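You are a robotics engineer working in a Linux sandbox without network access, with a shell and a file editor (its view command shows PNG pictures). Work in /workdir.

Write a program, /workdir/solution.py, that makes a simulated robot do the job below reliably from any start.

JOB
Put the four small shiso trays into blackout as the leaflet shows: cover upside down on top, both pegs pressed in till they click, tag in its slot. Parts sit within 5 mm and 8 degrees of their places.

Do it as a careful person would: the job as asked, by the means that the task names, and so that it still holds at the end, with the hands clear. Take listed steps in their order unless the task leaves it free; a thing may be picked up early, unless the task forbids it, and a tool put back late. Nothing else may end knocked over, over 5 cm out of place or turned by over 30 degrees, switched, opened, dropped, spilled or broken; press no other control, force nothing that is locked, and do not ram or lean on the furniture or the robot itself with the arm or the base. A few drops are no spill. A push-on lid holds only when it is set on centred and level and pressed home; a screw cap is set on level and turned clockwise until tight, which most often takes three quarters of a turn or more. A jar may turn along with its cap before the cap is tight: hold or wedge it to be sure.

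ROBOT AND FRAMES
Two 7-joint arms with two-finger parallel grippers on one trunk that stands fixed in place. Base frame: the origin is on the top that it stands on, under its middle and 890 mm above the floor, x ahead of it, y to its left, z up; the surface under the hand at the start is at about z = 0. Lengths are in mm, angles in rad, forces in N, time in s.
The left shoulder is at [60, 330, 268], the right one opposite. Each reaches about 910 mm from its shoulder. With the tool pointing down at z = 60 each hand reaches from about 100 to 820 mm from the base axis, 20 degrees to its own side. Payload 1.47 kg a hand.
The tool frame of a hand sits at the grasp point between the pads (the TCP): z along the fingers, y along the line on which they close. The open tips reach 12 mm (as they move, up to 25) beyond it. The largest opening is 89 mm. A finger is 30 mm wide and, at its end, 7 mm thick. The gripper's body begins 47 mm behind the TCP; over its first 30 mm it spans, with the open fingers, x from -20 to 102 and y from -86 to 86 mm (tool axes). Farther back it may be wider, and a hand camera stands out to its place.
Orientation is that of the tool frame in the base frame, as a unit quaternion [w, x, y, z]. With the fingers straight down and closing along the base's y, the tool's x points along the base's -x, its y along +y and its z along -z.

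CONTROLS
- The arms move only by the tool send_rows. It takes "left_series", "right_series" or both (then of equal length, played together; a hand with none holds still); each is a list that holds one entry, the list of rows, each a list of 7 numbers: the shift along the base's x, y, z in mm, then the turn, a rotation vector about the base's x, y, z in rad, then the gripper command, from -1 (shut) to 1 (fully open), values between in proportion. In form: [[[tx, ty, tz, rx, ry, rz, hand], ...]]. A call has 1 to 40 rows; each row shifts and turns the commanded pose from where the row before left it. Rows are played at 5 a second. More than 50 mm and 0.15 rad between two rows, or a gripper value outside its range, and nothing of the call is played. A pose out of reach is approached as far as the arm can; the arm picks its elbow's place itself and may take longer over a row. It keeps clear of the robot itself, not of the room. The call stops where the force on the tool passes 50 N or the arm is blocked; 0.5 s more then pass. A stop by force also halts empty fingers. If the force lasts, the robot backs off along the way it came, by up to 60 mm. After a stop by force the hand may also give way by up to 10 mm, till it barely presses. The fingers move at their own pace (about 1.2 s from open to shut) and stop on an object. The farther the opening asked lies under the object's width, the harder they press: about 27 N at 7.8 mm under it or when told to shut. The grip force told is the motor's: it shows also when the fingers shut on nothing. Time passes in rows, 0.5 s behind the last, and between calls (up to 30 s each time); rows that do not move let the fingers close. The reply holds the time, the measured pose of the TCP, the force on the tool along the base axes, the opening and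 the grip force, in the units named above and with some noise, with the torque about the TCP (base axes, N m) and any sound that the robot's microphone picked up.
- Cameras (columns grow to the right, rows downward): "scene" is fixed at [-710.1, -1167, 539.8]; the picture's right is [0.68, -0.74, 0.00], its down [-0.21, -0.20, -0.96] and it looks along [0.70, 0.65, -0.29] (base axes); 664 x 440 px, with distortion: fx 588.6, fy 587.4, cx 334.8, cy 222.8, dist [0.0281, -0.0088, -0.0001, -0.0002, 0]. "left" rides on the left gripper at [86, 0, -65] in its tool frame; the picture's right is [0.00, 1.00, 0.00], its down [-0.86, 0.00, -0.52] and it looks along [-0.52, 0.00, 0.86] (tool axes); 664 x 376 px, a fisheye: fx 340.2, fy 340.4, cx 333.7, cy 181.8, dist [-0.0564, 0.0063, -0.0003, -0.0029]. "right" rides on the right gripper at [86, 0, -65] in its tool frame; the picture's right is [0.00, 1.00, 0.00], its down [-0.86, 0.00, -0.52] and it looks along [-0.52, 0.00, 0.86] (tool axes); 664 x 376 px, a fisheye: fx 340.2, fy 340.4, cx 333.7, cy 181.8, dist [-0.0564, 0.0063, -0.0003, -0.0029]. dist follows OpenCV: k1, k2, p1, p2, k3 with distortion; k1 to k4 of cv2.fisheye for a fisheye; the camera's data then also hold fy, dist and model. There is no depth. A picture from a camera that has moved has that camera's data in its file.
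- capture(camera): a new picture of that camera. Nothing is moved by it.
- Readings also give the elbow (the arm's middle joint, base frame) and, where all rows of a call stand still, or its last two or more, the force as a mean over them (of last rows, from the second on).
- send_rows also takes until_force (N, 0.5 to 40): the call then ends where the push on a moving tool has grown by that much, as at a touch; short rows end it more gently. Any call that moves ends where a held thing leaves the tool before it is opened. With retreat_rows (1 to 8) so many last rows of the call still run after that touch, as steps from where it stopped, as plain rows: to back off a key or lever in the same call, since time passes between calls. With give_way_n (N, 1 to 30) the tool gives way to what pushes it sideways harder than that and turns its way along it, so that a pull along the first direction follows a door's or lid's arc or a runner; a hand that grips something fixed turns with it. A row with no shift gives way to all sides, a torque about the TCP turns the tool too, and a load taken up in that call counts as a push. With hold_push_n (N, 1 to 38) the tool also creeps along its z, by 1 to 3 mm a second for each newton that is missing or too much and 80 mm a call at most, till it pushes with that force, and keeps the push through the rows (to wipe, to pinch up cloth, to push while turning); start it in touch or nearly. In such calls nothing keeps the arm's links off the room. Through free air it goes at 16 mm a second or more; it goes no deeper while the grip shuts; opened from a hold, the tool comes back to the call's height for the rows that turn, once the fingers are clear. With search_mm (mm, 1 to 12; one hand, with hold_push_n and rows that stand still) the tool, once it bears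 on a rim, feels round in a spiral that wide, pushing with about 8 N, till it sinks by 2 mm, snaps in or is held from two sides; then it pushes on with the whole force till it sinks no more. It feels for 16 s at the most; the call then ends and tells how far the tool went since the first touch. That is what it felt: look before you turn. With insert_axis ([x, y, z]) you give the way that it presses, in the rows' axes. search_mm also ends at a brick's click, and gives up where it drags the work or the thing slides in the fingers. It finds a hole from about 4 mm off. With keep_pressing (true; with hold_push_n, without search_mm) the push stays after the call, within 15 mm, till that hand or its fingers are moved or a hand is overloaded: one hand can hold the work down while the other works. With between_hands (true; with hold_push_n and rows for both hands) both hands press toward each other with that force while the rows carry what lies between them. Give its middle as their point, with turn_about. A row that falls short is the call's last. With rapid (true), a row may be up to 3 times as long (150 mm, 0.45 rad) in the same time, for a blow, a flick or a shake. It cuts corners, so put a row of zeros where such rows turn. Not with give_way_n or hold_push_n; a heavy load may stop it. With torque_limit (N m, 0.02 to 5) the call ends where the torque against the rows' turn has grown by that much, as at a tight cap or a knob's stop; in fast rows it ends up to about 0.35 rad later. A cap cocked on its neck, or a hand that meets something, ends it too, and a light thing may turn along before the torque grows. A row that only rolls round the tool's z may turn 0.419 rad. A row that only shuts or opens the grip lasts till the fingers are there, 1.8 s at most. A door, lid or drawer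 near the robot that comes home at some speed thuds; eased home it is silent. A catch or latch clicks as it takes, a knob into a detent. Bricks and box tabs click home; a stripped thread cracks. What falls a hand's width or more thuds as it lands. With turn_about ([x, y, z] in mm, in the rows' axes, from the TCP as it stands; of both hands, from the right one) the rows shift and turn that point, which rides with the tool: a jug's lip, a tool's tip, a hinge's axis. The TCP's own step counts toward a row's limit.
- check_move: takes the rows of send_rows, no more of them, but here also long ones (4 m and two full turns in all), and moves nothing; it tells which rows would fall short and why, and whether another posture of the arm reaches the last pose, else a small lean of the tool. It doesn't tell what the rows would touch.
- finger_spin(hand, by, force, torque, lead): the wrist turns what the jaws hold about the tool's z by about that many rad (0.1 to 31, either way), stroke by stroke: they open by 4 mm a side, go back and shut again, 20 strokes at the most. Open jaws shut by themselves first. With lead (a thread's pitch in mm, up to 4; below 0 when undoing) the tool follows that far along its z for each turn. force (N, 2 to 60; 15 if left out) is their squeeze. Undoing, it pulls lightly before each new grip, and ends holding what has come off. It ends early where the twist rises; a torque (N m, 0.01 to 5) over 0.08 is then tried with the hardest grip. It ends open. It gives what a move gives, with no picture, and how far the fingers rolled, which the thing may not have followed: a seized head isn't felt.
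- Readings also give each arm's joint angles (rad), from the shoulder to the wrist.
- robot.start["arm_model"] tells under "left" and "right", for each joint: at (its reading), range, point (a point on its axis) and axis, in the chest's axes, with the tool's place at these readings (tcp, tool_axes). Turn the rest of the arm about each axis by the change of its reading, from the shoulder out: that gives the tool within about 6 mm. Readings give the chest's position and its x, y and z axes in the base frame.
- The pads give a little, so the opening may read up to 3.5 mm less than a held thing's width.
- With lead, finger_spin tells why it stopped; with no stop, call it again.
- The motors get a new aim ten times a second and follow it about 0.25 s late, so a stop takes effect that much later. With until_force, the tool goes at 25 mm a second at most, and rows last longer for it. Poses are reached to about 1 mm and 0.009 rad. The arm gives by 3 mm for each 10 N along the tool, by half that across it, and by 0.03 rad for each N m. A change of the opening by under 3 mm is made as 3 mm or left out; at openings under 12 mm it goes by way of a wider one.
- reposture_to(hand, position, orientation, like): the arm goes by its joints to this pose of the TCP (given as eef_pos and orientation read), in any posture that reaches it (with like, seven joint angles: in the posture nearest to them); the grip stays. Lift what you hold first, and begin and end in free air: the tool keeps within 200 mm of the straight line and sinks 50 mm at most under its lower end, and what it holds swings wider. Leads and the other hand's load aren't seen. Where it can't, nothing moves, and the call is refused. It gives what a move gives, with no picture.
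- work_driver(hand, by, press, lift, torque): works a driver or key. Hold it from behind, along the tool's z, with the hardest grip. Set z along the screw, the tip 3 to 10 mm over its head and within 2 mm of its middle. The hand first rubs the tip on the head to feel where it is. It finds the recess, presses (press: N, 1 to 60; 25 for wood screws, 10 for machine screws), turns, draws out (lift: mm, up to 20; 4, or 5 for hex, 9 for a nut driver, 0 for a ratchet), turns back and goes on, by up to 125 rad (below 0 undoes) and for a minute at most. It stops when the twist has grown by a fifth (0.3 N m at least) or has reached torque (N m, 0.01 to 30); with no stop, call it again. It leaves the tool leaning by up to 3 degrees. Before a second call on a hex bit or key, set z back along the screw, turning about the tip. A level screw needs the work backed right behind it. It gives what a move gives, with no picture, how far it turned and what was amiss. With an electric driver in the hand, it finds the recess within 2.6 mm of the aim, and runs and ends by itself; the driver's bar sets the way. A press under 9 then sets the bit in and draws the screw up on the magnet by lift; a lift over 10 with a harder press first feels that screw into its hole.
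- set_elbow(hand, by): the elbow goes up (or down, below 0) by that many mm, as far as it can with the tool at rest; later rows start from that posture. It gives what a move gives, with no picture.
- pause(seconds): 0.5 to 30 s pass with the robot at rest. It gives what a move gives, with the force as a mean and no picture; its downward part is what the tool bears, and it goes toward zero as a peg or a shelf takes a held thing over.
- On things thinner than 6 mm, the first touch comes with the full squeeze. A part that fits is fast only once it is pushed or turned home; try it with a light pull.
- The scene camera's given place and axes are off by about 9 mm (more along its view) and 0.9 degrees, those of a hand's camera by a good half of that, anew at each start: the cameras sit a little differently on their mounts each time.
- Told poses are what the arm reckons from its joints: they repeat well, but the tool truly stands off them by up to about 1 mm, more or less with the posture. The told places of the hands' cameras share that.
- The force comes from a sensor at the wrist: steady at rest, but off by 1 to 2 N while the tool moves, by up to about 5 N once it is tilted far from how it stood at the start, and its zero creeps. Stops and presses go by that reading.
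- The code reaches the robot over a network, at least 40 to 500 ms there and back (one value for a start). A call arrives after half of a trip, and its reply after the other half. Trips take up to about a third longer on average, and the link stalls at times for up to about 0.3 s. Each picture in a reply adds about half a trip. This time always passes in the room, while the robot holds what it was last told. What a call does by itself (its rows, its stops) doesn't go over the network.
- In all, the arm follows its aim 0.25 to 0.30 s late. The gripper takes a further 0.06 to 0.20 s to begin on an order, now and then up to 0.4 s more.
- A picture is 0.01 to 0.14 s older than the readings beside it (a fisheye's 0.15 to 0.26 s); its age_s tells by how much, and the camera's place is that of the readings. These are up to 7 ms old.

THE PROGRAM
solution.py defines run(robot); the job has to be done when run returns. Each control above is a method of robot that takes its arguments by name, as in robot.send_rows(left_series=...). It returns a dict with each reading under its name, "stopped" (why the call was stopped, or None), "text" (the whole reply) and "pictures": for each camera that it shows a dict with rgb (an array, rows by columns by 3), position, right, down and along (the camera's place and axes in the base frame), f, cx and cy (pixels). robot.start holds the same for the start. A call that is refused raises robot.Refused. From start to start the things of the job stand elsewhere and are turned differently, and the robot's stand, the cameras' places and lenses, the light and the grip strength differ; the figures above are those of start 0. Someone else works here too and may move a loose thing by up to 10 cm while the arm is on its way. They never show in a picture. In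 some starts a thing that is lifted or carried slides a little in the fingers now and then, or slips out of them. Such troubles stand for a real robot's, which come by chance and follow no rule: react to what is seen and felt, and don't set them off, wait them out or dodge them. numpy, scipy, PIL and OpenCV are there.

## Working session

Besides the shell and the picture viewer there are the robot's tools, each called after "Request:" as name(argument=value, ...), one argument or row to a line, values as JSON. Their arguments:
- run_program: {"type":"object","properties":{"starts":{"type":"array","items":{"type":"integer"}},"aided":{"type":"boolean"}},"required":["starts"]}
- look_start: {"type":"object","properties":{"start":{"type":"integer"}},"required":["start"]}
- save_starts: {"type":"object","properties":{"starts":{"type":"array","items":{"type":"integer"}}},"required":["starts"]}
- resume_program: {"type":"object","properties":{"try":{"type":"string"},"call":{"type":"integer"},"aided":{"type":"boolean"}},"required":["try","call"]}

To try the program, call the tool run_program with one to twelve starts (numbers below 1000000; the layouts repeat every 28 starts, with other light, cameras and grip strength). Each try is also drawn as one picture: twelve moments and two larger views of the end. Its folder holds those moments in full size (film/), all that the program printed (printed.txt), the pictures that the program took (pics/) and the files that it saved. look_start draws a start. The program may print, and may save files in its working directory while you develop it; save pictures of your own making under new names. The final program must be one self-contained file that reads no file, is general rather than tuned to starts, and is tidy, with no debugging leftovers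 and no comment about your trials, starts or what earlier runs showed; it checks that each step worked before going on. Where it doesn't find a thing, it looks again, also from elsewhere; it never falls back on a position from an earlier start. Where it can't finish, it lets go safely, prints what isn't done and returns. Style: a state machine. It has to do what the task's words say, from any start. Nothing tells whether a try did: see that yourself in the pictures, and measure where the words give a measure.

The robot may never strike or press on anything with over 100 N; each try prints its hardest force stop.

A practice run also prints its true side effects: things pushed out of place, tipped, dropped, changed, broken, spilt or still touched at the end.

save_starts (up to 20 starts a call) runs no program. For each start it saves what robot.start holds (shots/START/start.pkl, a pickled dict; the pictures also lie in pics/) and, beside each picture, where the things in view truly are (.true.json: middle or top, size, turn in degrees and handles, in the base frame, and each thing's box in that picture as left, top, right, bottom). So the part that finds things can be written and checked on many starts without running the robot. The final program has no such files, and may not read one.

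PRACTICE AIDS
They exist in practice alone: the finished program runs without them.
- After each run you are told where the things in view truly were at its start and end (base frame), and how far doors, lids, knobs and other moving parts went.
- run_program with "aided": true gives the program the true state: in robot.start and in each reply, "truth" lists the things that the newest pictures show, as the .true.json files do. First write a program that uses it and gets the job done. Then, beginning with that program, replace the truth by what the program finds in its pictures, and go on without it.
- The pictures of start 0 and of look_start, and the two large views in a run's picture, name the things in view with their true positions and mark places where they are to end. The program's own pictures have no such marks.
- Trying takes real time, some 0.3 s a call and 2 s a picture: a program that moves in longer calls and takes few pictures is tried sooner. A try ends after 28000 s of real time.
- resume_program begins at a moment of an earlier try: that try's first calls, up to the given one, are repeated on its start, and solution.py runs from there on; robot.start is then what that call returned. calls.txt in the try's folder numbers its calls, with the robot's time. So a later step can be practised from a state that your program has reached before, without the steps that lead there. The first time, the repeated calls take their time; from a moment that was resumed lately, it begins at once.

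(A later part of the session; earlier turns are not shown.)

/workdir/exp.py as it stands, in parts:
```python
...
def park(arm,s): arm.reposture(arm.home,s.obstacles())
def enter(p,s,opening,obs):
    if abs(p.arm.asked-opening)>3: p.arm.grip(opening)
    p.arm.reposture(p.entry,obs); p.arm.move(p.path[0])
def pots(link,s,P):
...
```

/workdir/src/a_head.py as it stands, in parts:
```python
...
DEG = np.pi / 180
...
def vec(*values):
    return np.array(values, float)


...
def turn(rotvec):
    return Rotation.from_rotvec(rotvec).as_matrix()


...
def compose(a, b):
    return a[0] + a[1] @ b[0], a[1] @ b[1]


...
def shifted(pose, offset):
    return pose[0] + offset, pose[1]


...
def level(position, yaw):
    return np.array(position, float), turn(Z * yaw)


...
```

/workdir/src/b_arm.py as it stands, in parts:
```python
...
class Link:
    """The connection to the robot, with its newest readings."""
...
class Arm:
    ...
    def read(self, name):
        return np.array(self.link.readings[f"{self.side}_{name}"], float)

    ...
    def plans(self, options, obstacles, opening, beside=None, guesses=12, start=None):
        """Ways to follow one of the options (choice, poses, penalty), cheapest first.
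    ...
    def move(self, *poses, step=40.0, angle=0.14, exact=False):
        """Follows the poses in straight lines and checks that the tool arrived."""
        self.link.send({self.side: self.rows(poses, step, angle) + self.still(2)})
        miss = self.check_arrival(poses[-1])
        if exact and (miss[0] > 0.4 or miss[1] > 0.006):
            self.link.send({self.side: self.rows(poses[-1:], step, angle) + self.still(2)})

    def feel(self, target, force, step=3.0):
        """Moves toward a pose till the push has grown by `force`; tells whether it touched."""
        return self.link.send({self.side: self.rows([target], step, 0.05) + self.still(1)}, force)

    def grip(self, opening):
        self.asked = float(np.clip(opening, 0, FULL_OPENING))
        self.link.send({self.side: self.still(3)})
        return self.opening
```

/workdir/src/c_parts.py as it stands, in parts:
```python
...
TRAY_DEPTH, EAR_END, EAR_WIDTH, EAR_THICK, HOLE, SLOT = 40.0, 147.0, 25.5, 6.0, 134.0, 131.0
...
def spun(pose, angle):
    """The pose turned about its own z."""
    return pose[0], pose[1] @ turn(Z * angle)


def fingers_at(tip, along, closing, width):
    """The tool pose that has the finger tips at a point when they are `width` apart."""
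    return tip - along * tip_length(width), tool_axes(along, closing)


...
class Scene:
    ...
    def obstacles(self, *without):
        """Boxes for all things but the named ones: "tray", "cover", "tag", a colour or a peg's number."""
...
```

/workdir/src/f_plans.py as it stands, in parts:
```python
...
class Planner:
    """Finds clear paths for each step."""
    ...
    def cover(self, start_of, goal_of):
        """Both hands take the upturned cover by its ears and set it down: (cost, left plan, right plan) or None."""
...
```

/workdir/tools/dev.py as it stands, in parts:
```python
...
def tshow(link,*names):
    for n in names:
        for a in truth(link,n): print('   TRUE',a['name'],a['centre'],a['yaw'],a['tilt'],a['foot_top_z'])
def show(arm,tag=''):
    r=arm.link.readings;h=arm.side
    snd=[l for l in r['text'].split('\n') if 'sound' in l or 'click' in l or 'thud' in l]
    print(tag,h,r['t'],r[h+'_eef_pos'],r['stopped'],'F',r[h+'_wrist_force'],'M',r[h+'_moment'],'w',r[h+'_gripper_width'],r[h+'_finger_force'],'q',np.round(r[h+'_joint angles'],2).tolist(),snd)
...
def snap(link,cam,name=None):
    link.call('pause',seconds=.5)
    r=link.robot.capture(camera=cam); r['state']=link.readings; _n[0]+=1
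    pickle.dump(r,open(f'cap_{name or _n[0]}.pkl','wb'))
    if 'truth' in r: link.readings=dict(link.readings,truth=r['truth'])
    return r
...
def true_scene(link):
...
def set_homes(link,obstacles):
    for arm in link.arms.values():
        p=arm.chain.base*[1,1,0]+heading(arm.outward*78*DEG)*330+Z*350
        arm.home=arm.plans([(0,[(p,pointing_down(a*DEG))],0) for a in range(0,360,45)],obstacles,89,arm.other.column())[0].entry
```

```bash
cd /workdir; cat tools/dev.py tools/mk.sh tools/off.py exp.py; cat /tmp/t3.py
```

```text
# ---- dev helpers
import pickle, time
np.set_printoptions(suppress=True,precision=2,linewidth=200)
def truth(link,name):
    return [t for t in link.readings['truth'] if name in t['name'] and 'trigger' not in t['name']]
def tshow(link,*names):
    for n in names:
        for a in truth(link,n): print('   TRUE',a['name'],a['centre'],a['yaw'],a['tilt'],a['foot_top_z'])
def show(arm,tag=''):
    r=arm.link.readings;h=arm.side
    snd=[l for l in r['text'].split('\n') if 'sound' in l or 'click' in l or 'thud' in l]
    print(tag,h,r['t'],r[h+'_eef_pos'],r['stopped'],'F',r[h+'_wrist_force'],'M',r[h+'_moment'],'w',r[h+'_gripper_width'],r[h+'_finger_force'],'q',np.round(r[h+'_joint angles'],2).tolist(),snd)
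_n=[0]
def snap(link,cam,name=None):
    link.call('pause',seconds=.5)
    r=link.robot.capture(camera=cam); r['state']=link.readings; _n[0]+=1
    pickle.dump(r,open(f'cap_{name or _n[0]}.pkl','wb'))
    if 'truth' in r: link.readings=dict(link.readings,truth=r['truth'])
    return r
def true_pose(t,flipped=False):
    n,c,y=t['name'],np.array(t['centre'],float),t['yaw']*DEG
    if 'watering' in n: return level(c-heading(y-90*DEG)*9+Z*20,y-90*DEG)
    if 'cover' in n: return compose(level(c-Z*20,y-90*DEG),TURNED_OVER) if t['tilt']>90 or flipped else level(c+Z*20,y-90*DEG)
    if 'shiso' in n: return level([c[0],c[1],c[2]-31.5],y)
    if 'tag' in n: return level(c-Z*25,y-90*DEG)
    if 'board' in n: return level([c[0],c[1],8],y+90*DEG)
    if 'peg' in n:
        if t['tilt']<30: return level(c,y)
        a=heading(y); return c,np.column_stack([Z,np.cross(a,Z),a])
def true_scene(link):
    s=Scene(); T=lambda n:truth(link,n)
    s.tray,s.cover,s.tag,s.board=[true_pose(T(n)[0]) for n in ('watering','cover','crop tag','board')]
    s.pegs=[true_pose(t) for t in T('rim peg')]
    s.pots=dict(zip(('pink','purple','orange','blue'),sorted([true_pose(t) for t in T('shiso')],key=lambda p:(p[0][0]>380,p[0][1]))))
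    t=T('leaflet')[0]; b=T('bottle')[0]
    s.fixed=[Box(np.array(t['centre'])+[-48,0,0],[6,420,282],turn(Y*20*DEG)),Box(np.array(t['centre'])+[48,0,0],[100,420,265]),Box(b['centre'],b['size'],turn(Z*b['yaw']*DEG),20)]
    s.fixed+=[Box(compose(s.board,level([-138,285,10],0))[0],[24,100,22],s.board[1]),Box(compose(s.board,level([-138,400,13],0))[0],[18,30,26],s.board[1])]
    return s
def set_homes(link,obstacles):
    for arm in link.arms.values():
        p=arm.chain.base*[1,1,0]+heading(arm.outward*78*DEG)*330+Z*350
        arm.home=arm.plans([(0,[(p,pointing_down(a*DEG))],0) for a in range(0,360,45)],obstacles,89,arm.other.column())[0].entry
#!/bin/bash
# dev build: src + dev helpers + exp.py
cd /workdir; cat src/[a-y]_*.py tools/dev.py ${1:-exp.py} > solution.py; python3 -c "import ast;ast.parse(open('solution.py').read())"
"""offline helpers: library + mock robot"""
import glob,pickle,json
src=''.join(open(f).read() for f in sorted(glob.glob('/workdir/src/[a-y]_*.py')))
exec(src+open('/workdir/tools/dev.py').read())
np.set_printoptions(suppress=True,precision=2,linewidth=200)
class Mock:
    class Refused(Exception): pass
    def __init__(s,k):
        s.start=pickle.load(open(f'/workdir/shots/{k}/start.pkl','rb'))
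        T={}
        for f in glob.glob(f'/workdir/shots/{k}/pics/*.true.json'):
            j=json.load(open(f))
            for t in (j if isinstance(j,list) else j['things']): T[(t['name'],tuple(t['centre']))]=t
        s.start['truth']=list(T.values())
def see(link,s,arm,name,tag=None):
    snap(link,arm.side,tag)
    def near(n,old,**k):
        c=[true_pose(t,**k) for t in truth(link,n)]
        return min(c,key=lambda p:np.linalg.norm(p[0]-old[0])) if c else old
    def branch(new,old,per):
        d=rotvec(new[1].T@old[1])[2]; return spun(new,np.round(d/per)*per)
    if name in SEATS: s.pots[name]=branch(near('shiso',s.pots[name]),s.pots[name],np.pi/2)
    elif name=='tray': s.tray=near('watering',s.tray)
    elif name=='cover': s.cover=branch(near('cover',s.cover,flipped=s.cover[1][2,2]<0),s.cover,np.pi)
    elif name=='tag': s.tag=branch(near('crop tag',s.tag),s.tag,np.pi)
def park(arm,s): arm.reposture(arm.home,s.obstacles())
def enter(p,s,opening,obs):
    if abs(p.arm.asked-opening)>3: p.arm.grip(opening)
    p.arm.reposture(p.entry,obs); p.arm.move(p.path[0])
def pots(link,s,P):
    for col in SEATS:
        p=P.pot(col)[0]; a=p.arm; park(a.other,s); enter(p,s,44,s.obstacles())
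        see(link,s,a,col,col+'0'); path=p.choice()
        t=a.feel(path[1],6,step=5); show(a,f'down {t}'); a.grip(0); show(a,'grip')
        a.move(path[2],step=25); 
        a.move(*path[3:5]); show(a,'over')
        out=np.r_[(s.seat(col)[0]-s.tray[0])[:2],0]/56; a.move(shifted(path[5],Z*32+out*2.5),step=20); t=a.feel(shifted(path[5],Z*7+out*2.5),4,step=3); show(a,f'mid {t}'); t=a.feel(shifted(path[5],-Z*3),4,step=2); show(a,f'touch {t} {path[5][0]}')
        a.grip(44); a.move(path[6]); s.pots[col]=s.seat(col); see(link,s,a,col,col+'3'); tshow(link,'shiso','watering'); print('seat',s.seat(col)[0])
def flip(link,s,P):
    for a in link.arms.values(): park(a,s)
    lift,sh,lay=P.turn_over(); A,B=lift.arm,lay.arm; spot=sh.choice; obs=s.obstacles('cover','cover ears'); print(A.side,spot)
    enter(lift,s,36,s.obstacles()); see(link,s,A,'cover','c0'); path=lift.choice()
    t=A.feel(path[1],6,step=5); show(A,f'in {t}'); A.grip(0); show(A,'hook'); A.load=placed(COVER_SPHERES,compose(inverse(path[1]),s.cover))
    A.move(path[2],step=20); snap(link,A.side,'c1'); show(A,'lift'); tshow(link,'cover'); s.cover=None
    A.reposture(sh.entry,obs,stride=.8); A.move(sh.path[0]); snap(link,A.side,'c2'); show(A,'V'); tshow(link,'cover')
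    A.move(shifted(sh.path[1],Z*2),step=15,angle=.06); snap(link,A.side,'c3'); show(A,'H'); tshow(link,'cover'); print('expect',compose(leaning(spot,HANDOVER_LEAN),level([0,0,-20],0))[0])
    enter(lay,s,44,obs); snap(link,B.side,'c4'); snap(link,'scene','c5')
    t=B.feel(lay.path[1],4,step=5); show(B,f'in {t}'); snap(link,B.side,'c6'); B.grip(0); show(B,'pinch'); show(A,'A')
    A.grip(36); show(B,'alone'); A.move(sh.path[2],step=20); B.load=placed(COVER_SPHERES,inverse(ear_grasp(1,0,1 if (lay.path[1][1][:,1]@spot[1][:,0])>0 else -1,5))); A.load=NO_LOAD
    park(A,s); snap(link,B.side,'c7'); tshow(link,'cover')
    B.move(*lay.path[2:-1],step=20,angle=.08); show(B,'down'); snap(link,B.side,'c8'); tshow(link,'cover')
    B.grip(44); B.load=NO_LOAD; B.move(lay.path[-1]); s.cover=spot; see(link,s,B,'cover','c9'); tshow(link,'cover'); print('spot',spot[0])
def carry(link,s,P):
    for a in link.arms.values(): park(a,s)
    _,l,r=P.cover(lambda:s.cover,s.lid)
    for p in (l,r): enter(p,s,42,s.obstacles())
    see(link,s,l.arm,'cover','d0'); see(link,s,r.arm,'cover','d1'); pa={p.arm.side:p.choice() for p in (l,r)}
    seg=lambda a,b:{k:v[a:b] for k,v in pa.items()}
    link.together({k:[shifted(v[1],Z*15)] for k,v in pa.items()}); t=link.together(seg(1,2),step=3,force=5); show(l.arm,f'down {t}'); show(r.arm)
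    print(link.grip_together(0)); show(l.arm,'pinch'); show(r.arm)
    link.together(seg(2,3),step=15); snap(link,'left','d2'); show(l.arm,'lift'); show(r.arm); tshow(link,'cover')
    link.together(seg(3,-2)); snap(link,'left','d3'); snap(link,'right','d4'); show(l.arm,'over'); show(r.arm); tshow(link,'cover','watering')
    link.together({k:[shifted(v[-2],Z*10)] for k,v in pa.items()},step=12); snap(link,'left','d5'); snap(link,'right','d6')
    t=link.together({k:[shifted(v[-2],-Z*4)] for k,v in pa.items()},step=2,force=4); show(l.arm,f'touch {t} {pa["left"][-2][0]}'); show(r.arm)
    link.grip_together(42); link.together(seg(-1,None)); s.cover=s.lid(); see(link,s,l.arm,'cover','d7'); snap(link,'right','d8'); tshow(link,'cover','watering'); print('tray',s.tray[0])
def run(robot):
    link=Link(robot); s=true_scene(link); set_homes(link,s.obstacles()); P=Planner(link,s)
    pots(link,s,P); flip(link,s,P); carry(link,s,P)
    for a in link.arms.values(): park(a,s)
    snap(link,'scene','end')
exec(open('/workdir/tools/off.py').read())
import sys
def c(ps): return f'{ps[0].arm.side[0]}{ps[0].cost:.1f}' if ps else 'NONE'
for k in map(int,sys.argv[1:]):
    t0=time.process_time()
    link=Link(Mock(k)); s=true_scene(link); set_homes(link,s.obstacles()); P=Planner(link,s)
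    for a in link.arms.values(): link.readings=dict(link.readings,**{a.side+'_joint angles':a.home})
    out=[]
    for col in SEATS:
        out.append(c(P.pot(col))); s.pots[col]=s.seat(col)
    t1=time.process_time()
    f=P.turn_over()
    out.append('flip '+(f'{f[0].arm.side[0]} {f[0].cost:.1f} {f[1].cost:.1f} {f[2].cost:.1f} d{np.abs(f[0].exit-f[1].entry).max():.1f} {f[1].choice[0][:2]} {yaw_of(f[1].choice)/DEG:.0f}' if f else 'NONE'))
    t2=time.process_time()
    if f:
        r=P.cover(lambda:f[1].choice,s.lid); out.append(f'carry {r[0]:.1f} {r[1].path[0][1][2,2]:.2f} {r[2].path[0][1][2,2]:.2f}')
    s.cover=s.lid()
    for n in (0,1):
        out.append(('S' if stands(s.pegs[n]) else 'L')+':'+'/'.join(c(P.peg(n,e)) for e in (1,-1)))
    s.pegs=[s.hole(1),s.hole(-1)]
    out.append('press '+c(P.press(0,1))+' '+c(P.press(1,-1))); out.append('tag '+c(P.tag()))
    print(k,*out,f't {t1-t0:.0f} {t2-t1:.0f} {time.process_time()-t2:.0f}',flush=True)
```

```bash
cd /workdir; cat runs/015_start3/printed.txt | cut -c1-330; ls runs/015_start3 runs/015_start3/*/ | head -80; cat runs/015_start3/calls.txt | cut -c1-200 | tail -30
```

```text
down False left 14.8 [423.4, 54.7, 82.1] None F [0.2, 0.3, 0.0] M [-0.05, 0.02, 0.0] w 44.3 0.1 q [0.82, 0.18, -0.18, 2.29, 0.05, 0.67, -2.54] []
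grip left 16.8 [423.3, 54.8, 82.0] None F [0.3, 0.6, -0.3] M [-0.07, 0.01, 0.0] w 17.6 27.8 q [0.82, 0.18, -0.18, 2.29, 0.05, 0.67, -2.54] []
over left 21.1 [283.4, -124.5, 172.8] None F [0.2, 0.2, -1.1] M [-0.03, 0.03, 0.0] w 17.6 28.3 q [1.04, 0.18, 0.08, 1.99, -0.02, 0.97, -2.01] []
mid True left 25.8 [282.1, -121.6, 96.7] stopped in row 10 (left hand): the force on the tool changed by as much as was asked; the commanded pose now lies on the row's line, as far along as the tool got F [0.3, 0.5, -1.2] M [-0.08, 0.03, 0.0] w 17.6 28.1 q [1.02, 0.28, 0.1, 2.09, -0.03, 0.77, -2.01] []
touch True [ 284.   -124.     87.17] left 27.3 [282.2, -122.3, 96.1] stopped in row 4 (left hand): the force on the tool changed by as much as was asked; the commanded pose now lies on the row's line, as far along as the tool got F [0.3, -0.1, -0.8] M [0.01, 0.03, -0.01] w 17.6 27.9 q [1.02, 0.29, 0.1, 2.08, -0.03, 0.77, -2.01] 
   TRUE small shiso tray [285.0, 215.0, 40.0] -76.0 0 [8.0, 71.0]
   TRUE small shiso tray [285.0, -120.0, 49.0] 2.0 5 [13.0, 85.0]
   TRUE small shiso tray [285.0, 55.0, 40.0] 91.0 0 [8.0, 71.0]
   TRUE small shiso tray [463.0, 320.0, 32.0] -106.0 0 [0.0, 63.0]
   TRUE square watering tray [331.0, -180.0, 28.0] -90.0 0 [8.0, 48.0]
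seat [ 284. -124.   14.]
down False left 43.2 [461.9, 319.8, 73.3] None F [0.4, 0.0, 0.0] M [-0.01, 0.06, 0.01] w 43.5 0.0 q [0.79, 0.08, -0.76, 2.48, 0.08, 0.61, -2.4] []
grip left 45.2 [462.0, 319.8, 73.4] None F [0.6, -0.3, 0.0] M [0.02, 0.08, 0.01] w 17.6 27.9 q [0.79, 0.08, -0.76, 2.48, 0.08, 0.61, -2.4] []
over left 51.5 [283.7, -236.5, 173.0] None F [0.0, 0.1, -1.2] M [-0.02, 0.0, 0.0] w 17.6 27.8 q [1.29, 0.52, -0.12, 1.51, 0.06, 1.12, -0.94] []
mid False left 56.1 [280.5, -238.9, 95.0] None F [0.7, 0.2, 0.1] M [0.0, 0.09, -0.01] w 17.6 27.7 q [1.3, 0.61, -0.13, 1.58, 0.1, 0.95, -0.96] []
touch True [ 284.   -236.     87.17] left 57.8 [283.1, -237.3, 90.6] stopped in row 5 (left hand): the force on the tool changed by as much as was asked; the commanded pose now lies on the row's line, as far along as the tool got F [1.6, 0.9, -1.1] M [0.03, -0.03, -0.02] w 17.6 27.9 q [1.3, 0.62, -0.13, 1.59, 0.09, 0.94, -0.96] 
   TRUE small shiso tray [285.0, 215.0, 40.0] -76.0 0 [8.0, 71.0]
   TRUE small shiso tray [285.0, -120.0, 49.0] 2.0 5 [13.0, 85.0]
   TRUE small shiso tray [285.0, 55.0, 40.0] 91.0 0 [8.0, 71.0]
   TRUE small shiso tray [284.0, -239.0, 49.0] -91.0 5 [13.0, 85.0]
   TRUE square watering tray [331.0, -180.0, 28.0] -90.0 0 [8.0, 48.0]
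seat [ 284. -236.   14.]
down False right 84.9 [284.8, 215.3, 81.1] None F [0.1, -0.4, -0.1] M [0.07, 0.03, 0.0] w 44.3 0.0 q [0.96, 0.58, 0.26, 1.7, -0.19, 0.89, 0.01] []
grip right 86.8 [285.0, 215.2, 81.3] None F [0.8, -0.5, 0.2] M [0.04, 0.0, 0.0] w 17.6 27.8 q [0.96, 0.58, 0.26, 1.7, -0.19, 0.89, 0.01] []
over right 92.0 [396.8, -124.0, 173.1] None F [-0.1, -0.3, -1.2] M [0.05, 0.0, 0.0] w 17.6 27.8 q [0.51, -0.18, 0.04, 2.4, 0.01, 0.92, -0.51] []
mid False right 96.6 [398.1, -121.4, 95.0] None F [-0.1, -1.1, -0.9] M [0.1, 0.02, -0.02] w 17.6 28.1 q [0.51, -0.02, 0.05, 2.49, -0.01, 0.67, -0.48] []
touch True [ 396.   -124.     87.17] right 97.8 [398.2, -121.4, 95.0] stopped in row 2 (right hand): the force on the tool changed by as much as was asked; the commanded pose now lies on the row's line, as far along as the tool got F [-0.2, -0.7, -0.1] M [0.07, 0.01, 0.0] w 17.6 28.0 q [0.51, -0.02, 0.05, 2.49, -0.01, 0.67, -0.4
   TRUE small shiso tray [398.0, -121.0, 53.0] -89.0 0 [22.0, 85.0]
   TRUE small shiso tray [285.0, -120.0, 49.0] 2.0 5 [13.0, 85.0]
   TRUE small shiso tray [285.0, 55.0, 40.0] 91.0 0 [8.0, 71.0]
   TRUE small shiso tray [284.0, -239.0, 49.0] -91.0 5 [13.0, 85.0]
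   TRUE square watering tray [331.0, -180.0, 28.0] -90.0 0 [8.0, 48.0]
seat [ 396. -124.   14.]
down False right 115.1 [285.4, 54.3, 81.3] None F [-0.4, -0.4, -0.2] M [0.05, -0.06, 0.0] w 43.5 0.0 q [0.72, 0.16, 0.32, 2.32, -0.09, 0.67, 0.04] []
grip right 117.2 [285.5, 54.5, 81.5] None F [-0.6, -0.3, 0.0] M [0.09, -0.06, -0.02] w 17.6 27.7 q [0.72, 0.16, 0.32, 2.32, -0.09, 0.67, 0.04] []
over right 122.0 [396.2, -235.6, 173.2] None F [-0.4, -0.1, -1.4] M [0.02, -0.06, -0.01] w 17.6 28.3 q [0.39, -0.34, -0.11, 2.55, -0.05, 0.94, -0.74] []
mid False right 126.5 [398.7, -238.5, 94.9] None F [0.3, 0.2, 0.7] M [-0.03, -0.13, 0.0] w 17.6 27.4 q [0.38, -0.17, -0.12, 2.66, -0.03, 0.64, -0.76] []
touch True [ 396.   -236.     87.17] right 128.1 [396.4, -237.5, 90.3] stopped in row 5 (right hand): the force on the tool changed by as much as was asked; the commanded pose now lies on the row's line, as far along as the tool got F [-1.3, 2.2, -0.4] M [0.08, 0.01, -0.12] w 17.6 28.5 q [0.38, -0.16, -0.12, 2.66, -0.03, 0.64, -
   TRUE small shiso tray [398.0, -121.0, 53.0] -89.0 0 [21.0, 85.0]
   TRUE small shiso tray [285.0, -120.0, 49.0] 2.0 5 [13.0, 85.0]
   TRUE small shiso tray [398.0, -237.0, 49.0] 89.0 5 [13.0, 85.0]
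   TRUE small shiso tray [284.0, -239.0, 49.0] -91.0 5 [13.0, 85.0]
   TRUE square watering tray [331.0, -180.0, 28.0] -90.0 0 [8.0, 48.0]
seat [ 396. -236.   14.]
right (array([390., 140.,   8.]), array([[ 0.87, -0.5 ,  0.  ],
       [-0.5 , -0.87,  0.  ],
       [ 0.  ,  0.  , -1.  ]]))
in False right 166.7 [348.5, -463.7, 50.0] None F [-0.3, -1.0, 0.3] M [0.13, 0.01, 0.04] w 35.6 0.0 q [-0.09, 0.0, 0.07, 2.76, -1.21, 0.85, 1.06] []
hook right 168.7 [348.4, -463.6, 49.8] None F [-0.4, -0.5, 0.4] M [0.15, 0.02, -0.04] w 13.5 28.4 q [-0.09, 0.0, 0.07, 2.76, -1.22, 0.85, 1.06] []
lift right 172.4 [348.8, -462.1, 160.0] None F [-0.3, -0.6, -1.0] M [0.3, -0.1, 0.04] w 13.5 27.9 q [0.0, -0.39, 0.04, 2.77, -0.92, 1.06, 0.65] []
   TRUE square cover tray [277.0, -582.0, 139.0] 89.0 1 [117.0, 162.0]
V right 190.1 [488.7, 171.8, 333.5] None F [0.3, -0.6, -2.4] M [0.15, -0.09, 0.07] w 11.1 28.1 q [-0.22, 0.34, 1.05, 2.06, -0.59, -0.11, 1.79] []
   TRUE square cover tray [444.0, 210.0, 204.0] 77.0 78 [43.0, 365.0]
Traceback (most recent call last):
  File "solution.py", line 907, in run
    pots(link,s,P); flip(link,s,P); carry(link,s,P)
                    ~~~~^^^^^^^^^^
  File "solution.py", line 885, in flip
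    A.move(shifted(sh.path[1],Z*2),step=15,angle=.06); snap(link,A.side,'c3'); show(A,'H'); tshow(link,'cover'); print('expect',compose(leaning(spot,HANDOVER_LEAN),level([0,0,-20],0))[0])
    ~~~~~~^^^^^^^^^^^^^^^^^^^^^^^^^^^^^^^^^^^^^^^^^^^
  File "solution.py", line 477, in move
    miss = self.check_arrival(poses[-1])
  File "solution.py", line 471, in check_arrival
    raise Unreachable(f"the {self.side} hand fell short by {miss[0]:.0f} mm")
<run_path>.Unreachable: the right hand fell short by 34 mm
runs/015_start3:
calls.txt
cap_blue0.pkl
cap_blue3.pkl
cap_c0.pkl
cap_c1.pkl
cap_c2.pkl
cap_orange0.pkl
cap_orange3.pkl
cap_pink0.pkl
cap_pink3.pkl
cap_purple0.pkl
cap_purple3.pkl
film
film.png
pics
printed.txt
solution.py

runs/015_start3/film/:
00_0s.png
01_15s.png
02_34s.png
03_52s.png
04_63s.png
05_81s.png
06_92s.png
07_111s.png
08_124s.png
09_154s.png
10_181s.png
11_193s.png

runs/015_start3/pics/:
000_left.json
000_left.png
000_right.json
000_right.png
000_scene.json
000_scene.png
007_left.json
007_left.png
021_left.json
021_left.png
027_left.json
027_left.png
041_left.json
041_left.png
053_right.json
053_right.png
067_right.json
067_right.png
074_right.json
074_right.png
088_right.json
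088_right.png
100_right.json
100_right.png
106_right.json
106_right.png
117_right.json
117_right.png
65 130.1 s send_rows
66 131.7 s send_rows
67 132.9 s pause
68 133.2 s capture
69 134.2 s reposture_to
70 136.2 s reposture_to
71 138.3 s reposture_to
72 153.5 s send_rows
73 155.8 s reposture_to
74 158.1 s reposture_to
75 160.3 s reposture_to
76 161.7 s send_rows
77 163.0 s pause
78 163.3 s capture
79 166.7 s send_rows
80 168.7 s send_rows
81 171.1 s send_rows
82 172.4 s pause
83 172.7 s capture
84 175.2 s reposture_to
85 177.0 s reposture_to
86 179.2 s reposture_to
87 180.8 s reposture_to
88 182.4 s reposture_to
89 184.2 s reposture_to
90 186.7 s reposture_to
91 188.8 s send_rows
92 190.1 s pause
93 190.3 s capture
94 193.2 s send_rows
```

View /workdir/runs/015_start3/film.png

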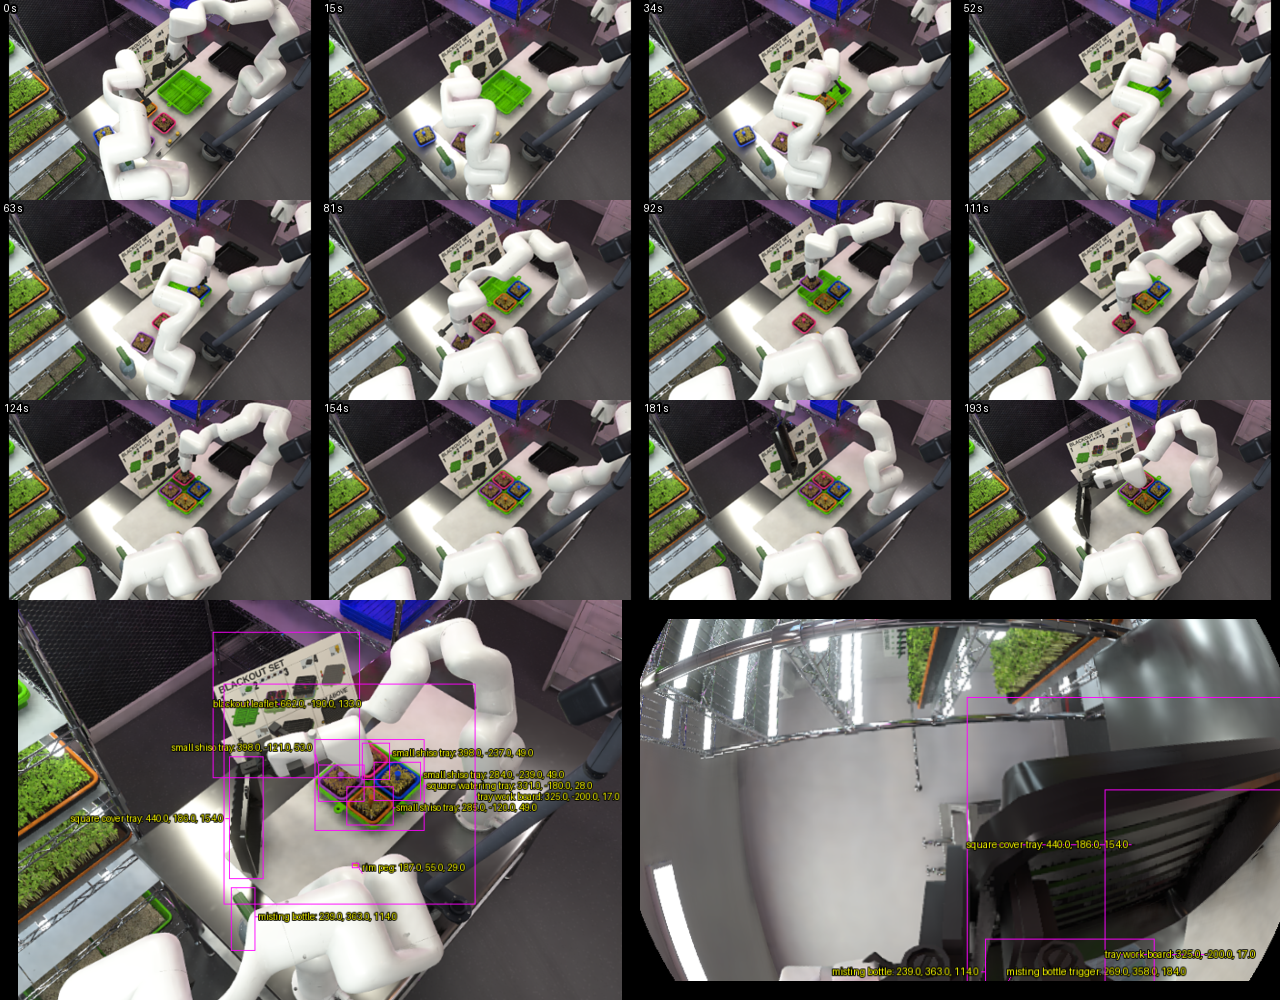

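```bash
cd /workdir; ls runs; for r in 006 007 008 009 010; do d=$(ls -d runs/${r}_*); echo "== $d"; awk '/^def run/,0' $d/solution.py | cut -c1-220 | head -40; done
```

```text
003_start4
004_start0
005_start0
006_start0
007_start3
008_start3
009_start3
010_start3
011_start3
012_start3
013_start3
014_start3
015_start3
== runs/006_start0
def run(robot):
    x=X(robot)
    # finger length
    x.go('right',[400,-400,150],rz(-90*D)@DOWN)
    x.move('right',[455,-385,100],rz(-90*D)@DOWN)
    for w in [70,50,30,16,0]:
        x.move('right',[455,-385,45],rz(-90*D)@DOWN)
        x.hand('right',w)
        x.send('right',[[0,0,-1,0,0,0,x.grip['right']]]*35,until_force=3)
        x.pause(); x.show('touch','right')
    x.move('right',[455,-385,200])
    # gripper pictures: right gripper seen by the left camera
    x.go('left',[330,200,400],DOWN)
    x.go('right',[380,-100,300],rz(-90*D)@DOWN)
    x.view('left',[380,-100,350],260,-90,90,True)
    for w in [16,40,89]:
        x.hand('right',w); x.snap('left'); x.snap('right')
    x.hand('right',40)
    x.go('right',[380,-100,300],rz(-180*D)@DOWN)
    x.snap('left')
    x.view('left',[380,-100,480],330,-90,90,True)
    x.go('right',[380,-100,300],rz(-90*D)@DOWN)
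    x.snap('left')
    x.go('right',[380,-400,300],rz(-90*D)@DOWN)
    x.hand('right',89)
    # pole
    x.view('left',[-30,0,150],450,-150,60,True)
    x.view('right',[-30,0,150],450,150,60,True)
    x.snap('scene')
== runs/007_start3
def run(robot):
    x=X(robot)
    # start 3: cover at (276,-580) yaw 89 ; green 331,-180
    C=np.array([276,-580,48.])
    x.view('right',C,300,0,0,True)
    x.view('right',C,300,-90,0)
    x.view('right',C,300,-180,0)
    x.go('right',[480,-600,200],rz(-180*D)@DOWN)
    x.view('right',[396,-460,30],140,-180,65,True)
    x.go('right',[480,-500,250],rz(-180*D)@DOWN)
    x.view('left',[423,55,50],170,-180,0,True)
    x.view('left',[423,55,50],170,-90,0)
    x.view('left',[285,55,40],170,-180,30)
    x.go('left',[450,150,250],rz(-180*D)@DOWN)
    x.view('left',[187,85,40],150,-150,35,True)
    x.go('left',[400,100,300],rz(-90*D)@DOWN)
    x.go('right',[300,-450,300],rz(-90*D)@DOWN)
    x.go('left',[400,300,400],rz(-90*D)@DOWN)
    x.view('right',[187,85,40],150,0,0,True)
    x.view('right',[187,85,40],150,0,60)
    x.view('right',[187,200,40],130,0,60)
    x.view('right',[187,200,50],130,0,0)
== runs/008_start3
def run(robot):
    link=Link(robot); L,R=link.arms['left'],link.arms['right']; obs=true_obstacles(link)
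    C=np.array([276,-580,48.])
    dview(R,obs,C,300,0,0,'c0')
    dview(R,obs,C,300,-90,0,'c1')
    dview(R,obs,C,300,-180,0,'c2')
    dview(R,obs,[396,-460,30],150,-180,70,'c3')
    dview(R,obs,[330,-460,30],150,-100,65,'c4')
    dview(L,obs,[423,55,50],170,-180,0,'t0')
    dview(L,obs,[423,55,50],170,-90,0,'t1')
    dview(L,obs,[423,55,40],170,-130,60,'t2')
    dview(L,obs,[285,55,40],170,-180,30,'t3')
    dgo(L,(vec(300,500,400),pointing_down(-1.5)),obs)
    dview(R,obs,[187,85,40],150,0,0,'p0')
    dview(R,obs,[187,85,40],150,40,60,'p1')
    dview(R,obs,[187,200,40],140,50,60,'g0')
    dview(R,obs,[187,200,50],130,90,0,'g1')
== runs/009_start3
def run(robot):
    link=Link(robot); L,R=link.arms['left'],link.arms['right']; obs=true_obstacles(link)
    C=np.array([276,-580,48.]); yaw=89*DEG
    e=heading(yaw); n=heading(yaw-np.pi/2)
    dview(L,obs,[330,-500,100],450,-90,75,'l0')
    # ear by its sides
    R.grip(45)
    Rg=tool_axes(-Z,n)
    if Rg[:,0]@e>0: Rg=tool_axes(-Z,-n)
    tip=C+e*137+Z*-14
    p=tip+Z*25
    dgo(R,(p+Z*60,Rg),obs,[(p+Z*59,Rg)])
    R.move((p,Rg)); R.rest(); show(R,'down')
    R.grip(0); R.rest(); show(R,'grip')
    for h in (10,30,60):
        R.move((p+Z*h,Rg),step=10); R.rest(); show(R,f'lift{h}'); snap(link,'left',f'e{h}'); tshow(link,'cover')
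    R.move((p,Rg),step=10); R.grip(45); R.move((p+Z*80,Rg))
    snap(link,'left','e_end'); tshow(link,'cover')
    t=truth(link,'cover')[0]; C=np.array(t['centre'])+Z*20; yaw=t['yaw']*DEG
    e=heading(yaw); n=heading(yaw-np.pi/2)
    # far wall
    for tilt in (0,15):
        along=-Z*np.cos(tilt*DEG)-n*np.sin(tilt*DEG)
        Rg=tool_axes(along,n)
        if Rg[:,0]@e<0: Rg=tool_axes(along,-n)
        mid=C+n*115+Z*-6
        p=mid+along*(26-25)
        R.grip(40)
        dgo(R,(p-along*70,Rg),obs)
        R.move((p,Rg)); R.rest(); show(R,'down')
        R.grip(0); R.rest(); show(R,'grip'); snap(link,'left',f'w{tilt}_0'); tshow(link,'cover')
        for h in (40,120):
            R.move((p+Z*h,Rg),step=15); R.rest(); show(R,f'lift{h}'); snap(link,'left',f'w{tilt}_{h}'); tshow(link,'cover')
        snap(link,'right',f'wr{tilt}')
        R.move((p,Rg),step=10); R.grip(40); R.move((p-along*70,Rg))
== runs/010_start3
def run(robot):
    link=Link(robot); L,R=link.arms['left'],link.arms['right']
    obs=true_obstacles(link); ob2=[b for b in obs if not(abs(b.centre[1]+580)<5)]
    C=(vec(276,-580,48),turn(Z*(89-90)*DEG))
    G=vec(340,-180,48)
    opts=[]
    for o in (X,-X):
      for flip in (1,-1):
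        g=hook(o,0,flip); P=compose(C,g); along=P[1][:,2]
        for yaw in np.arange(-60,61,30):
          for pos in ([380,-450,210],[330,-420,210],[400,-350,240]):
            # hanging: o up, n toward heading(yaw+180)
            n=-heading(yaw*DEG); up=Z
            a=15*DEG; n,up=n*np.cos(a)+Z*np.sin(a),Z*np.cos(a)-n*np.sin(a)
            Rc=np.column_stack([up,np.cross(n,up),n])@np.column_stack([o,np.cross(Z,o),Z]).T
            H=(vec(*pos),Rc)
            opts.append(((o,flip,H,g),[shifted(P,-along*60),P,shifted(P,Z*100),compose(H,g)],abs(yaw)/200))
    pa=R.plans(opts,ob2,opening=36)
    print(len(pa),[(round(p.cost,2),p.choice[0],p.choice[1],p.choice[2][0]) for p in pa[:3]])
    found=None
    for p in pa[:40]:
        o,flip,H,g=p.choice
        ob=max((Y,-Y),key=lambda v:(H[1]@v)[1])
        optb=[]
        for fb in (1,-1):
          for s in (40,-40):
            gb=clamp(ob,s,fb); P=compose(H,gb)
            F=(G+Y*14,np.column_stack([Y,np.cross(-Z,Y),-Z])@np.column_stack([ob,np.cross(Z,ob),Z]).T)
            E=compose(F,gb)
            optb.append(((gb,F),[shifted(P,-P[1][:,2]*70),P,shifted(E,Z*170),shifted(E,Z*1)],0))
        pb=L.plans(optb,[b for b in ob2 if b.half[2]>50],opening=60,mind_other=False)
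        if pb: found=p,pb[0]; break
    p,pb=found; print(p.choice,p.cost,pb.cost,pb.path)
    o,flip,H,g=p.choice
    R.grip(36); R.reposture(p.entry,obs); R.move(p.path[0],p.path[1],step=20); show(R,'at')
    R.grip(0); show(R,'grip'); tshow(link,'cover')
    R.move(p.path[2],step=20); show(R,'lift'); snap(link,'right','a0'); tshow(link,'cover')
    R.move(p.path[3],step=30); show(R,'hang'); snap(link,'right','a1'); tshow(link,'cover'); print('expect',H[0]-H[1][:,2]*20)
    R.load=cover_spheres(g)
    L.reposture(pb.entry,obs); L.move(pb.path[0]); show(L,'pre'); snap(link,'left','b0'); snap(link,'scene','s0');tshow(link,'cover')
```

```bash
cd /workdir; cat runs/009_start3/printed.txt | cut -c1-260; cat tools/cm.py; python3 tools/cm.py view/e.png 2 1 009_start3 e10 e30 e60 e_end 2>&1 | tail -2; ls runs/009_start3
```

```text
NO WAY left [ 330. -173.  229.] 0
go(0.1s) right 10.2 [279.4, -442.8, 119.2] None F [0.1, -0.6, 0.0] M [0.09, 0.01, 0.0] w 45.1 0.0 q [-0.47, -0.66, -0.01, 2.94, -0.01, 0.86, 1.12] []
down right 13.1 [277.8, -443.2, 58.8] None F [-0.1, -0.5, 0.0] M [0.08, -0.01, -0.01] w 45.1 0.1 q [-0.47, -0.44, -0.02, 3.03, -0.0, 0.55, 1.1] []
grip right 16.7 [277.8, -443.2, 58.9] None F [0.2, -0.6, 0.0] M [0.02, -0.11, -0.06] w 25.7 27.5 q [-0.47, -0.44, -0.02, 3.03, -0.0, 0.55, 1.11] []
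lift10 right 19.5 [278.1, -443.3, 68.8] None F [-0.4, -0.1, -0.7] M [0.04, -0.13, -0.02] w 25.7 27.9 q [-0.47, -0.49, -0.01, 3.02, -0.01, 0.61, 1.12] []
   TRUE square cover tray [276.0, -579.0, 32.0] 89.0 3 [5.0, 59.0]
lift30 right 24.0 [278.7, -443.0, 89.1] None F [-0.6, -1.5, -1.2] M [0.16, -0.07, -0.11] w 25.7 28.0 q [-0.47, -0.57, -0.01, 2.99, -0.01, 0.72, 1.12] []
   TRUE square cover tray [276.0, -576.0, 40.0] 89.0 8 [-1.0, 80.0]
lift60 right 28.7 [278.4, -442.8, 118.9] None F [-0.1, -0.3, -1.6] M [0.26, -0.02, -0.01] w 25.7 27.8 q [-0.47, -0.67, -0.01, 2.95, -0.01, 0.86, 1.11] []
   TRUE square cover tray [277.0, -571.0, 55.0] 89.0 15 [-2.0, 112.0]
   TRUE square cover tray [277.0, -579.0, 28.0] 89.0 0 [8.0, 48.0]
go(0.0s) right 47.6 [392.1, -580.9, 111.1] None F [0.0, -0.2, -0.1] M [0.04, 0.0, 0.0] w 40.0 0.0 q [-0.58, 0.0, -0.07, 2.41, -0.01, 0.73, -2.19] []
down right 50.4 [391.9, -580.6, 41.3] None F [0.1, -0.4, -0.4] M [0.08, 0.01, -0.01] w 40.0 0.1 q [-0.67, 0.18, 0.03, 2.44, -0.01, 0.52, -2.2] []
grip right 53.6 [391.7, -580.7, 41.6] None F [0.2, -0.4, 1.1] M [0.09, 0.52, 0.02] w 16.5 27.8 q [-0.67, 0.18, 0.02, 2.44, -0.02, 0.54, -2.18] []
   TRUE square cover tray [280.0, -579.0, 28.0] 89.0 0 [8.0, 48.0]
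lift40 right 58.3 [391.7, -580.8, 81.0] None F [-0.3, -0.7, 1.5] M [0.09, 0.62, -0.03] w 12.7 28.0 q [-0.67, 0.08, 0.03, 2.42, -0.0, 0.65, -2.2] []
   TRUE square cover tray [282.0, -580.0, 47.0] 89.0 11 [5.0, 89.0]
lift120 right 63.5 [392.5, -581.6, 159.5] None F [-0.1, -0.7, -2.1] M [0.12, -0.17, -0.01] w 10.8 28.6 q [-0.67, -0.1, 0.02, 2.36, 0.02, 0.86, -2.22] []
   TRUE square cover tray [288.0, -581.0, 109.0] 90.0 19 [51.0, 168.0]
go(0.0s) right 79.1 [410.3, -581.0, 108.5] None F [-0.3, -0.3, -0.5] M [0.03, -0.03, -0.02] w 39.7 0.0 q [-0.3, 0.21, -0.27, 2.13, -0.1, 1.04, -2.06] []
down right 82.1 [391.1, -581.5, 41.3] None F [0.1, -0.5, -0.5] M [0.06, 0.03, -0.03] w 39.7 0.0 q [-0.32, 0.3, -0.26, 2.24, -0.09, 0.84, -2.08] []
grip right 85.7 [390.8, -581.4, 41.6] None F [-0.4, 0.0, 1.3] M [-0.03, 0.5, -0.03] w 11.1 27.5 q [-0.32, 0.31, -0.27, 2.22, -0.09, 0.86, -2.07] []
   TRUE square cover tray [276.0, -580.0, 28.0] 89.0 0 [8.0, 48.0]
lift40 right 90.4 [392.3, -581.2, 80.1] None F [-0.1, -0.1, -1.8] M [0.01, -0.06, -0.04] w 11.6 27.6 q [-0.32, 0.21, -0.27, 2.23, -0.1, 0.92, -2.08] []
   TRUE square cover tray [280.0, -580.0, 45.0] 89.0 10 [5.0, 86.0]
lift120 right 95.7 [391.7, -580.6, 161.6] None F [0.1, -0.3, -2.1] M [0.03, -0.12, -0.02] w 13.5 27.9 q [-0.31, 0.07, -0.27, 2.14, -0.13, 1.16, -2.07] []
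   TRUE square cover tray [298.0, -579.0, 86.0] 89.0 31 [7.0, 166.0]
import sys,pickle
from PIL import Image, ImageDraw
# usage: cm.py out cols scale run names...
out,cols,sc,run=sys.argv[1],int(sys.argv[2]),float(sys.argv[3]),sys.argv[4]
import glob
run=glob.glob(f'runs/{run}*')[0]
ims=[]
for n in sys.argv[5:]:
    try: r=pickle.load(open(f'{run}/cap_{n}.pkl','rb'))
    except FileNotFoundError: continue
    c,p=list(r['pictures'].items())[0]
    im=Image.fromarray(p['rgb'])
    if c!='scene': im=im.rotate(180)
    im=im.resize((int(im.width*sc),int(im.height*sc)),Image.LANCZOS)
    ImageDraw.Draw(im).text((3,3),n,fill=(255,255,0)); ims.append(im)
w=max(i.width for i in ims);h=max(i.height for i in ims)
W=Image.new('RGB',(w*cols,h*((len(ims)+cols-1)//cols)))
for i,im in enumerate(ims): W.paste(im,(w*(i%cols),h*(i//cols)))
W.save(out)
calls.txt
cap_e10.pkl
cap_e30.pkl
cap_e60.pkl
cap_e_end.pkl
cap_w0_0.pkl
cap_w0_120.pkl
cap_w0_40.pkl
cap_w15_0.pkl
cap_w15_120.pkl
cap_w15_40.pkl
cap_wr0.pkl
cap_wr15.pkl
film
film.png
pics
printed.txt
solution.py
```

```bash
cd /workdir
ls runs/004_start0 runs/005_start0 | tr '\n' ' '; python3 tools/cm.py view/e.png 2 1 015 orange3 blue3 purple3 pink3
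```

```text
runs/004_start0: calls.txt cap_1.pkl cap_10.pkl cap_11.pkl cap_12.pkl cap_13.pkl cap_14.pkl cap_2.pkl cap_3.pkl cap_4.pkl cap_5.pkl cap_6.pkl cap_7.pkl cap_8.pkl cap_9.pkl film film.png pics printed.txt solution.py  runs/005_start0: calls.txt cap_1.pkl cap_10.pkl cap_11.pkl cap_12.pkl cap_13.pkl cap_14.pkl cap_15.pkl cap_16.pkl cap_17.pkl cap_18.pkl cap_2.pkl cap_3.pkl cap_4.pkl cap_5.pkl cap_6.pkl cap_7.pkl cap_8.pkl cap_9.pkl film film.png pics pose_1.pkl pose_10.pkl pose_11.pkl pose_12.pkl pose_13.pkl pose_14.pkl pose_15.pkl pose_16.pkl pose_17.pkl pose_18.pkl pose_2.pkl pose_3.pkl pose_4.pkl pose_5.pkl pose_6.pkl pose_7.pkl pose_8.pkl pose_9.pkl printed.txt solution.py 
```

View /workdir/view/e.png

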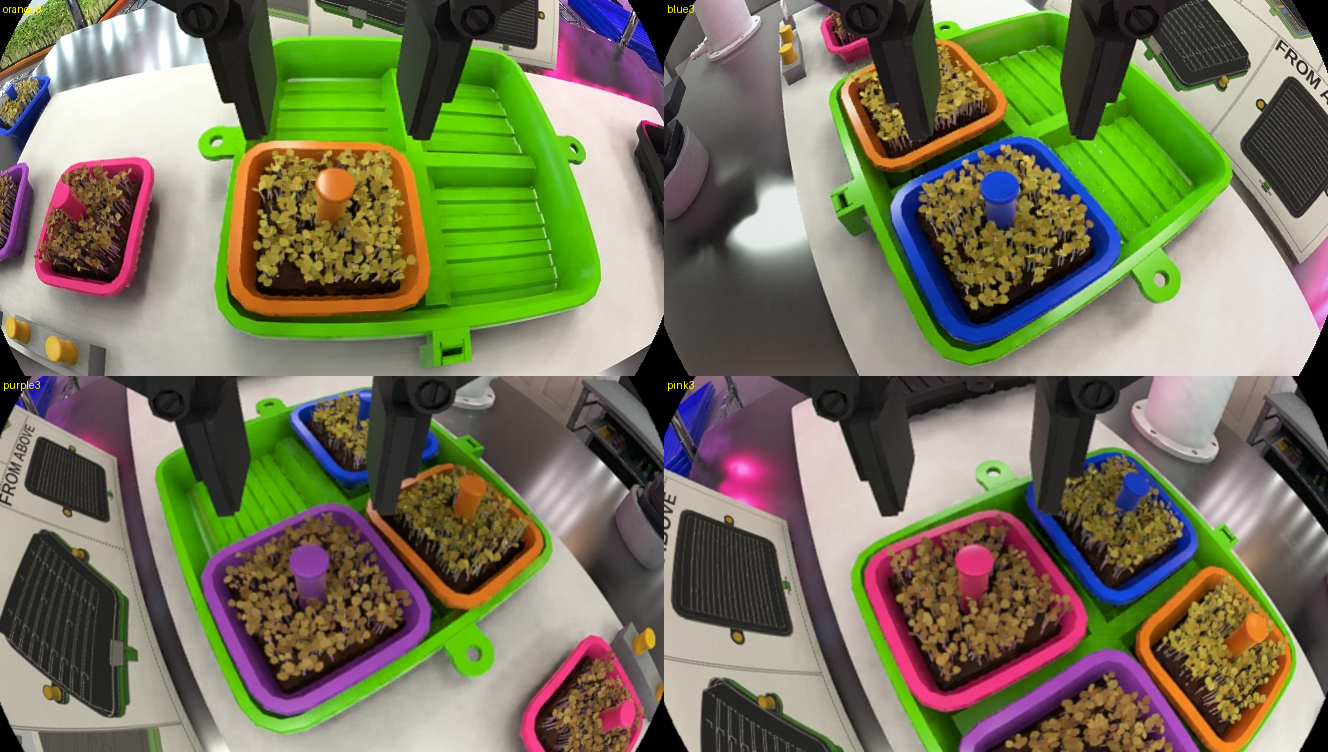

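```bash
cd /workdir; python3 - <<'E'
s=open('exp.py').read()
head=s[:s.index('def pots(')]
open('tools/exp_base.py','w').write(head)
E
cat > /tmp/e1.py <<'E'
def pivot_grasp(phi,sign,d=8.5,end=1):
    along=-Y*end*np.cos(phi)-Z*np.sin(phi)
    return fingers_at(vec(0,138*end,-3)+along*d,along,X*sign,EAR_WIDTH)
def run(robot):
    link=Link(robot); s=true_scene(link); set_homes(link,s.obstacles()); P=Planner(link,s)
    L,R=link.arms['left'],link.arms['right']
    park(L,s)
    obs=s.obstacles('cover','cover ears')
    # pivot test
    c=s.cover if (s.cover[1][:,1]@Y)>0 else spun(s.cover,np.pi)
    ey,ex=c[1][:,1],c[1][:,0]
    opts=[]
    for sign in (1,-1):
        g=compose(c,pivot_grasp(90*DEG,sign))
        hinge=c[0]-ey*103-Z*40
        piv=c[0]+ey*138-Z*3
        path=[shifted(g,Z*60),g]
        for a in (15,30,45,60):
            q=hinge+turn(ex*a*DEG)@(piv-hinge)
            path.append(shifted(g,q-piv+Z*max(0,a-45)*.8))
        top=shifted(g,q-piv+Z*90); path.append(top)
        opts.append((sign,path,0))
    p=R.plans(opts,obs,42,guesses=30)[0]; print(p.choice,p.cost)
    enter(p,s,42,s.obstacles()); path=p.path
    snap(link,'right','v0')
    t=R.feel(path[1],5,step=5); show(R,f'down {t}'); R.grip(0); show(R,'grip')
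    for k in range(2,len(path)):
        R.move(path[k],step=15); snap(link,'right',f'v{k}'); show(R,f'k{k}'); tshow(link,'cover')
    top=shifted(path[-1],Y*100+X*60); R.move(top,step=15); snap(link,'right','v8'); show(R,'top'); tshow(link,'cover')
    piv=compose(top,level([0,0,16.5],0))[0]
    for a in (-15,-30,-45,-20,0,20,0):
        r=turn(ex*-a*DEG)@top[1]
        try: R.move((piv-r[:,2]*16.5,r),step=15,angle=.06)
        except Trouble as e: print(e)
        snap(link,'right',f'w{a}'); show(R,f'a{a}'); tshow(link,'cover')
E
cat tools/exp_base.py /tmp/e1.py > exp.py; tools/mk.sh
```

```text
(no output)
```

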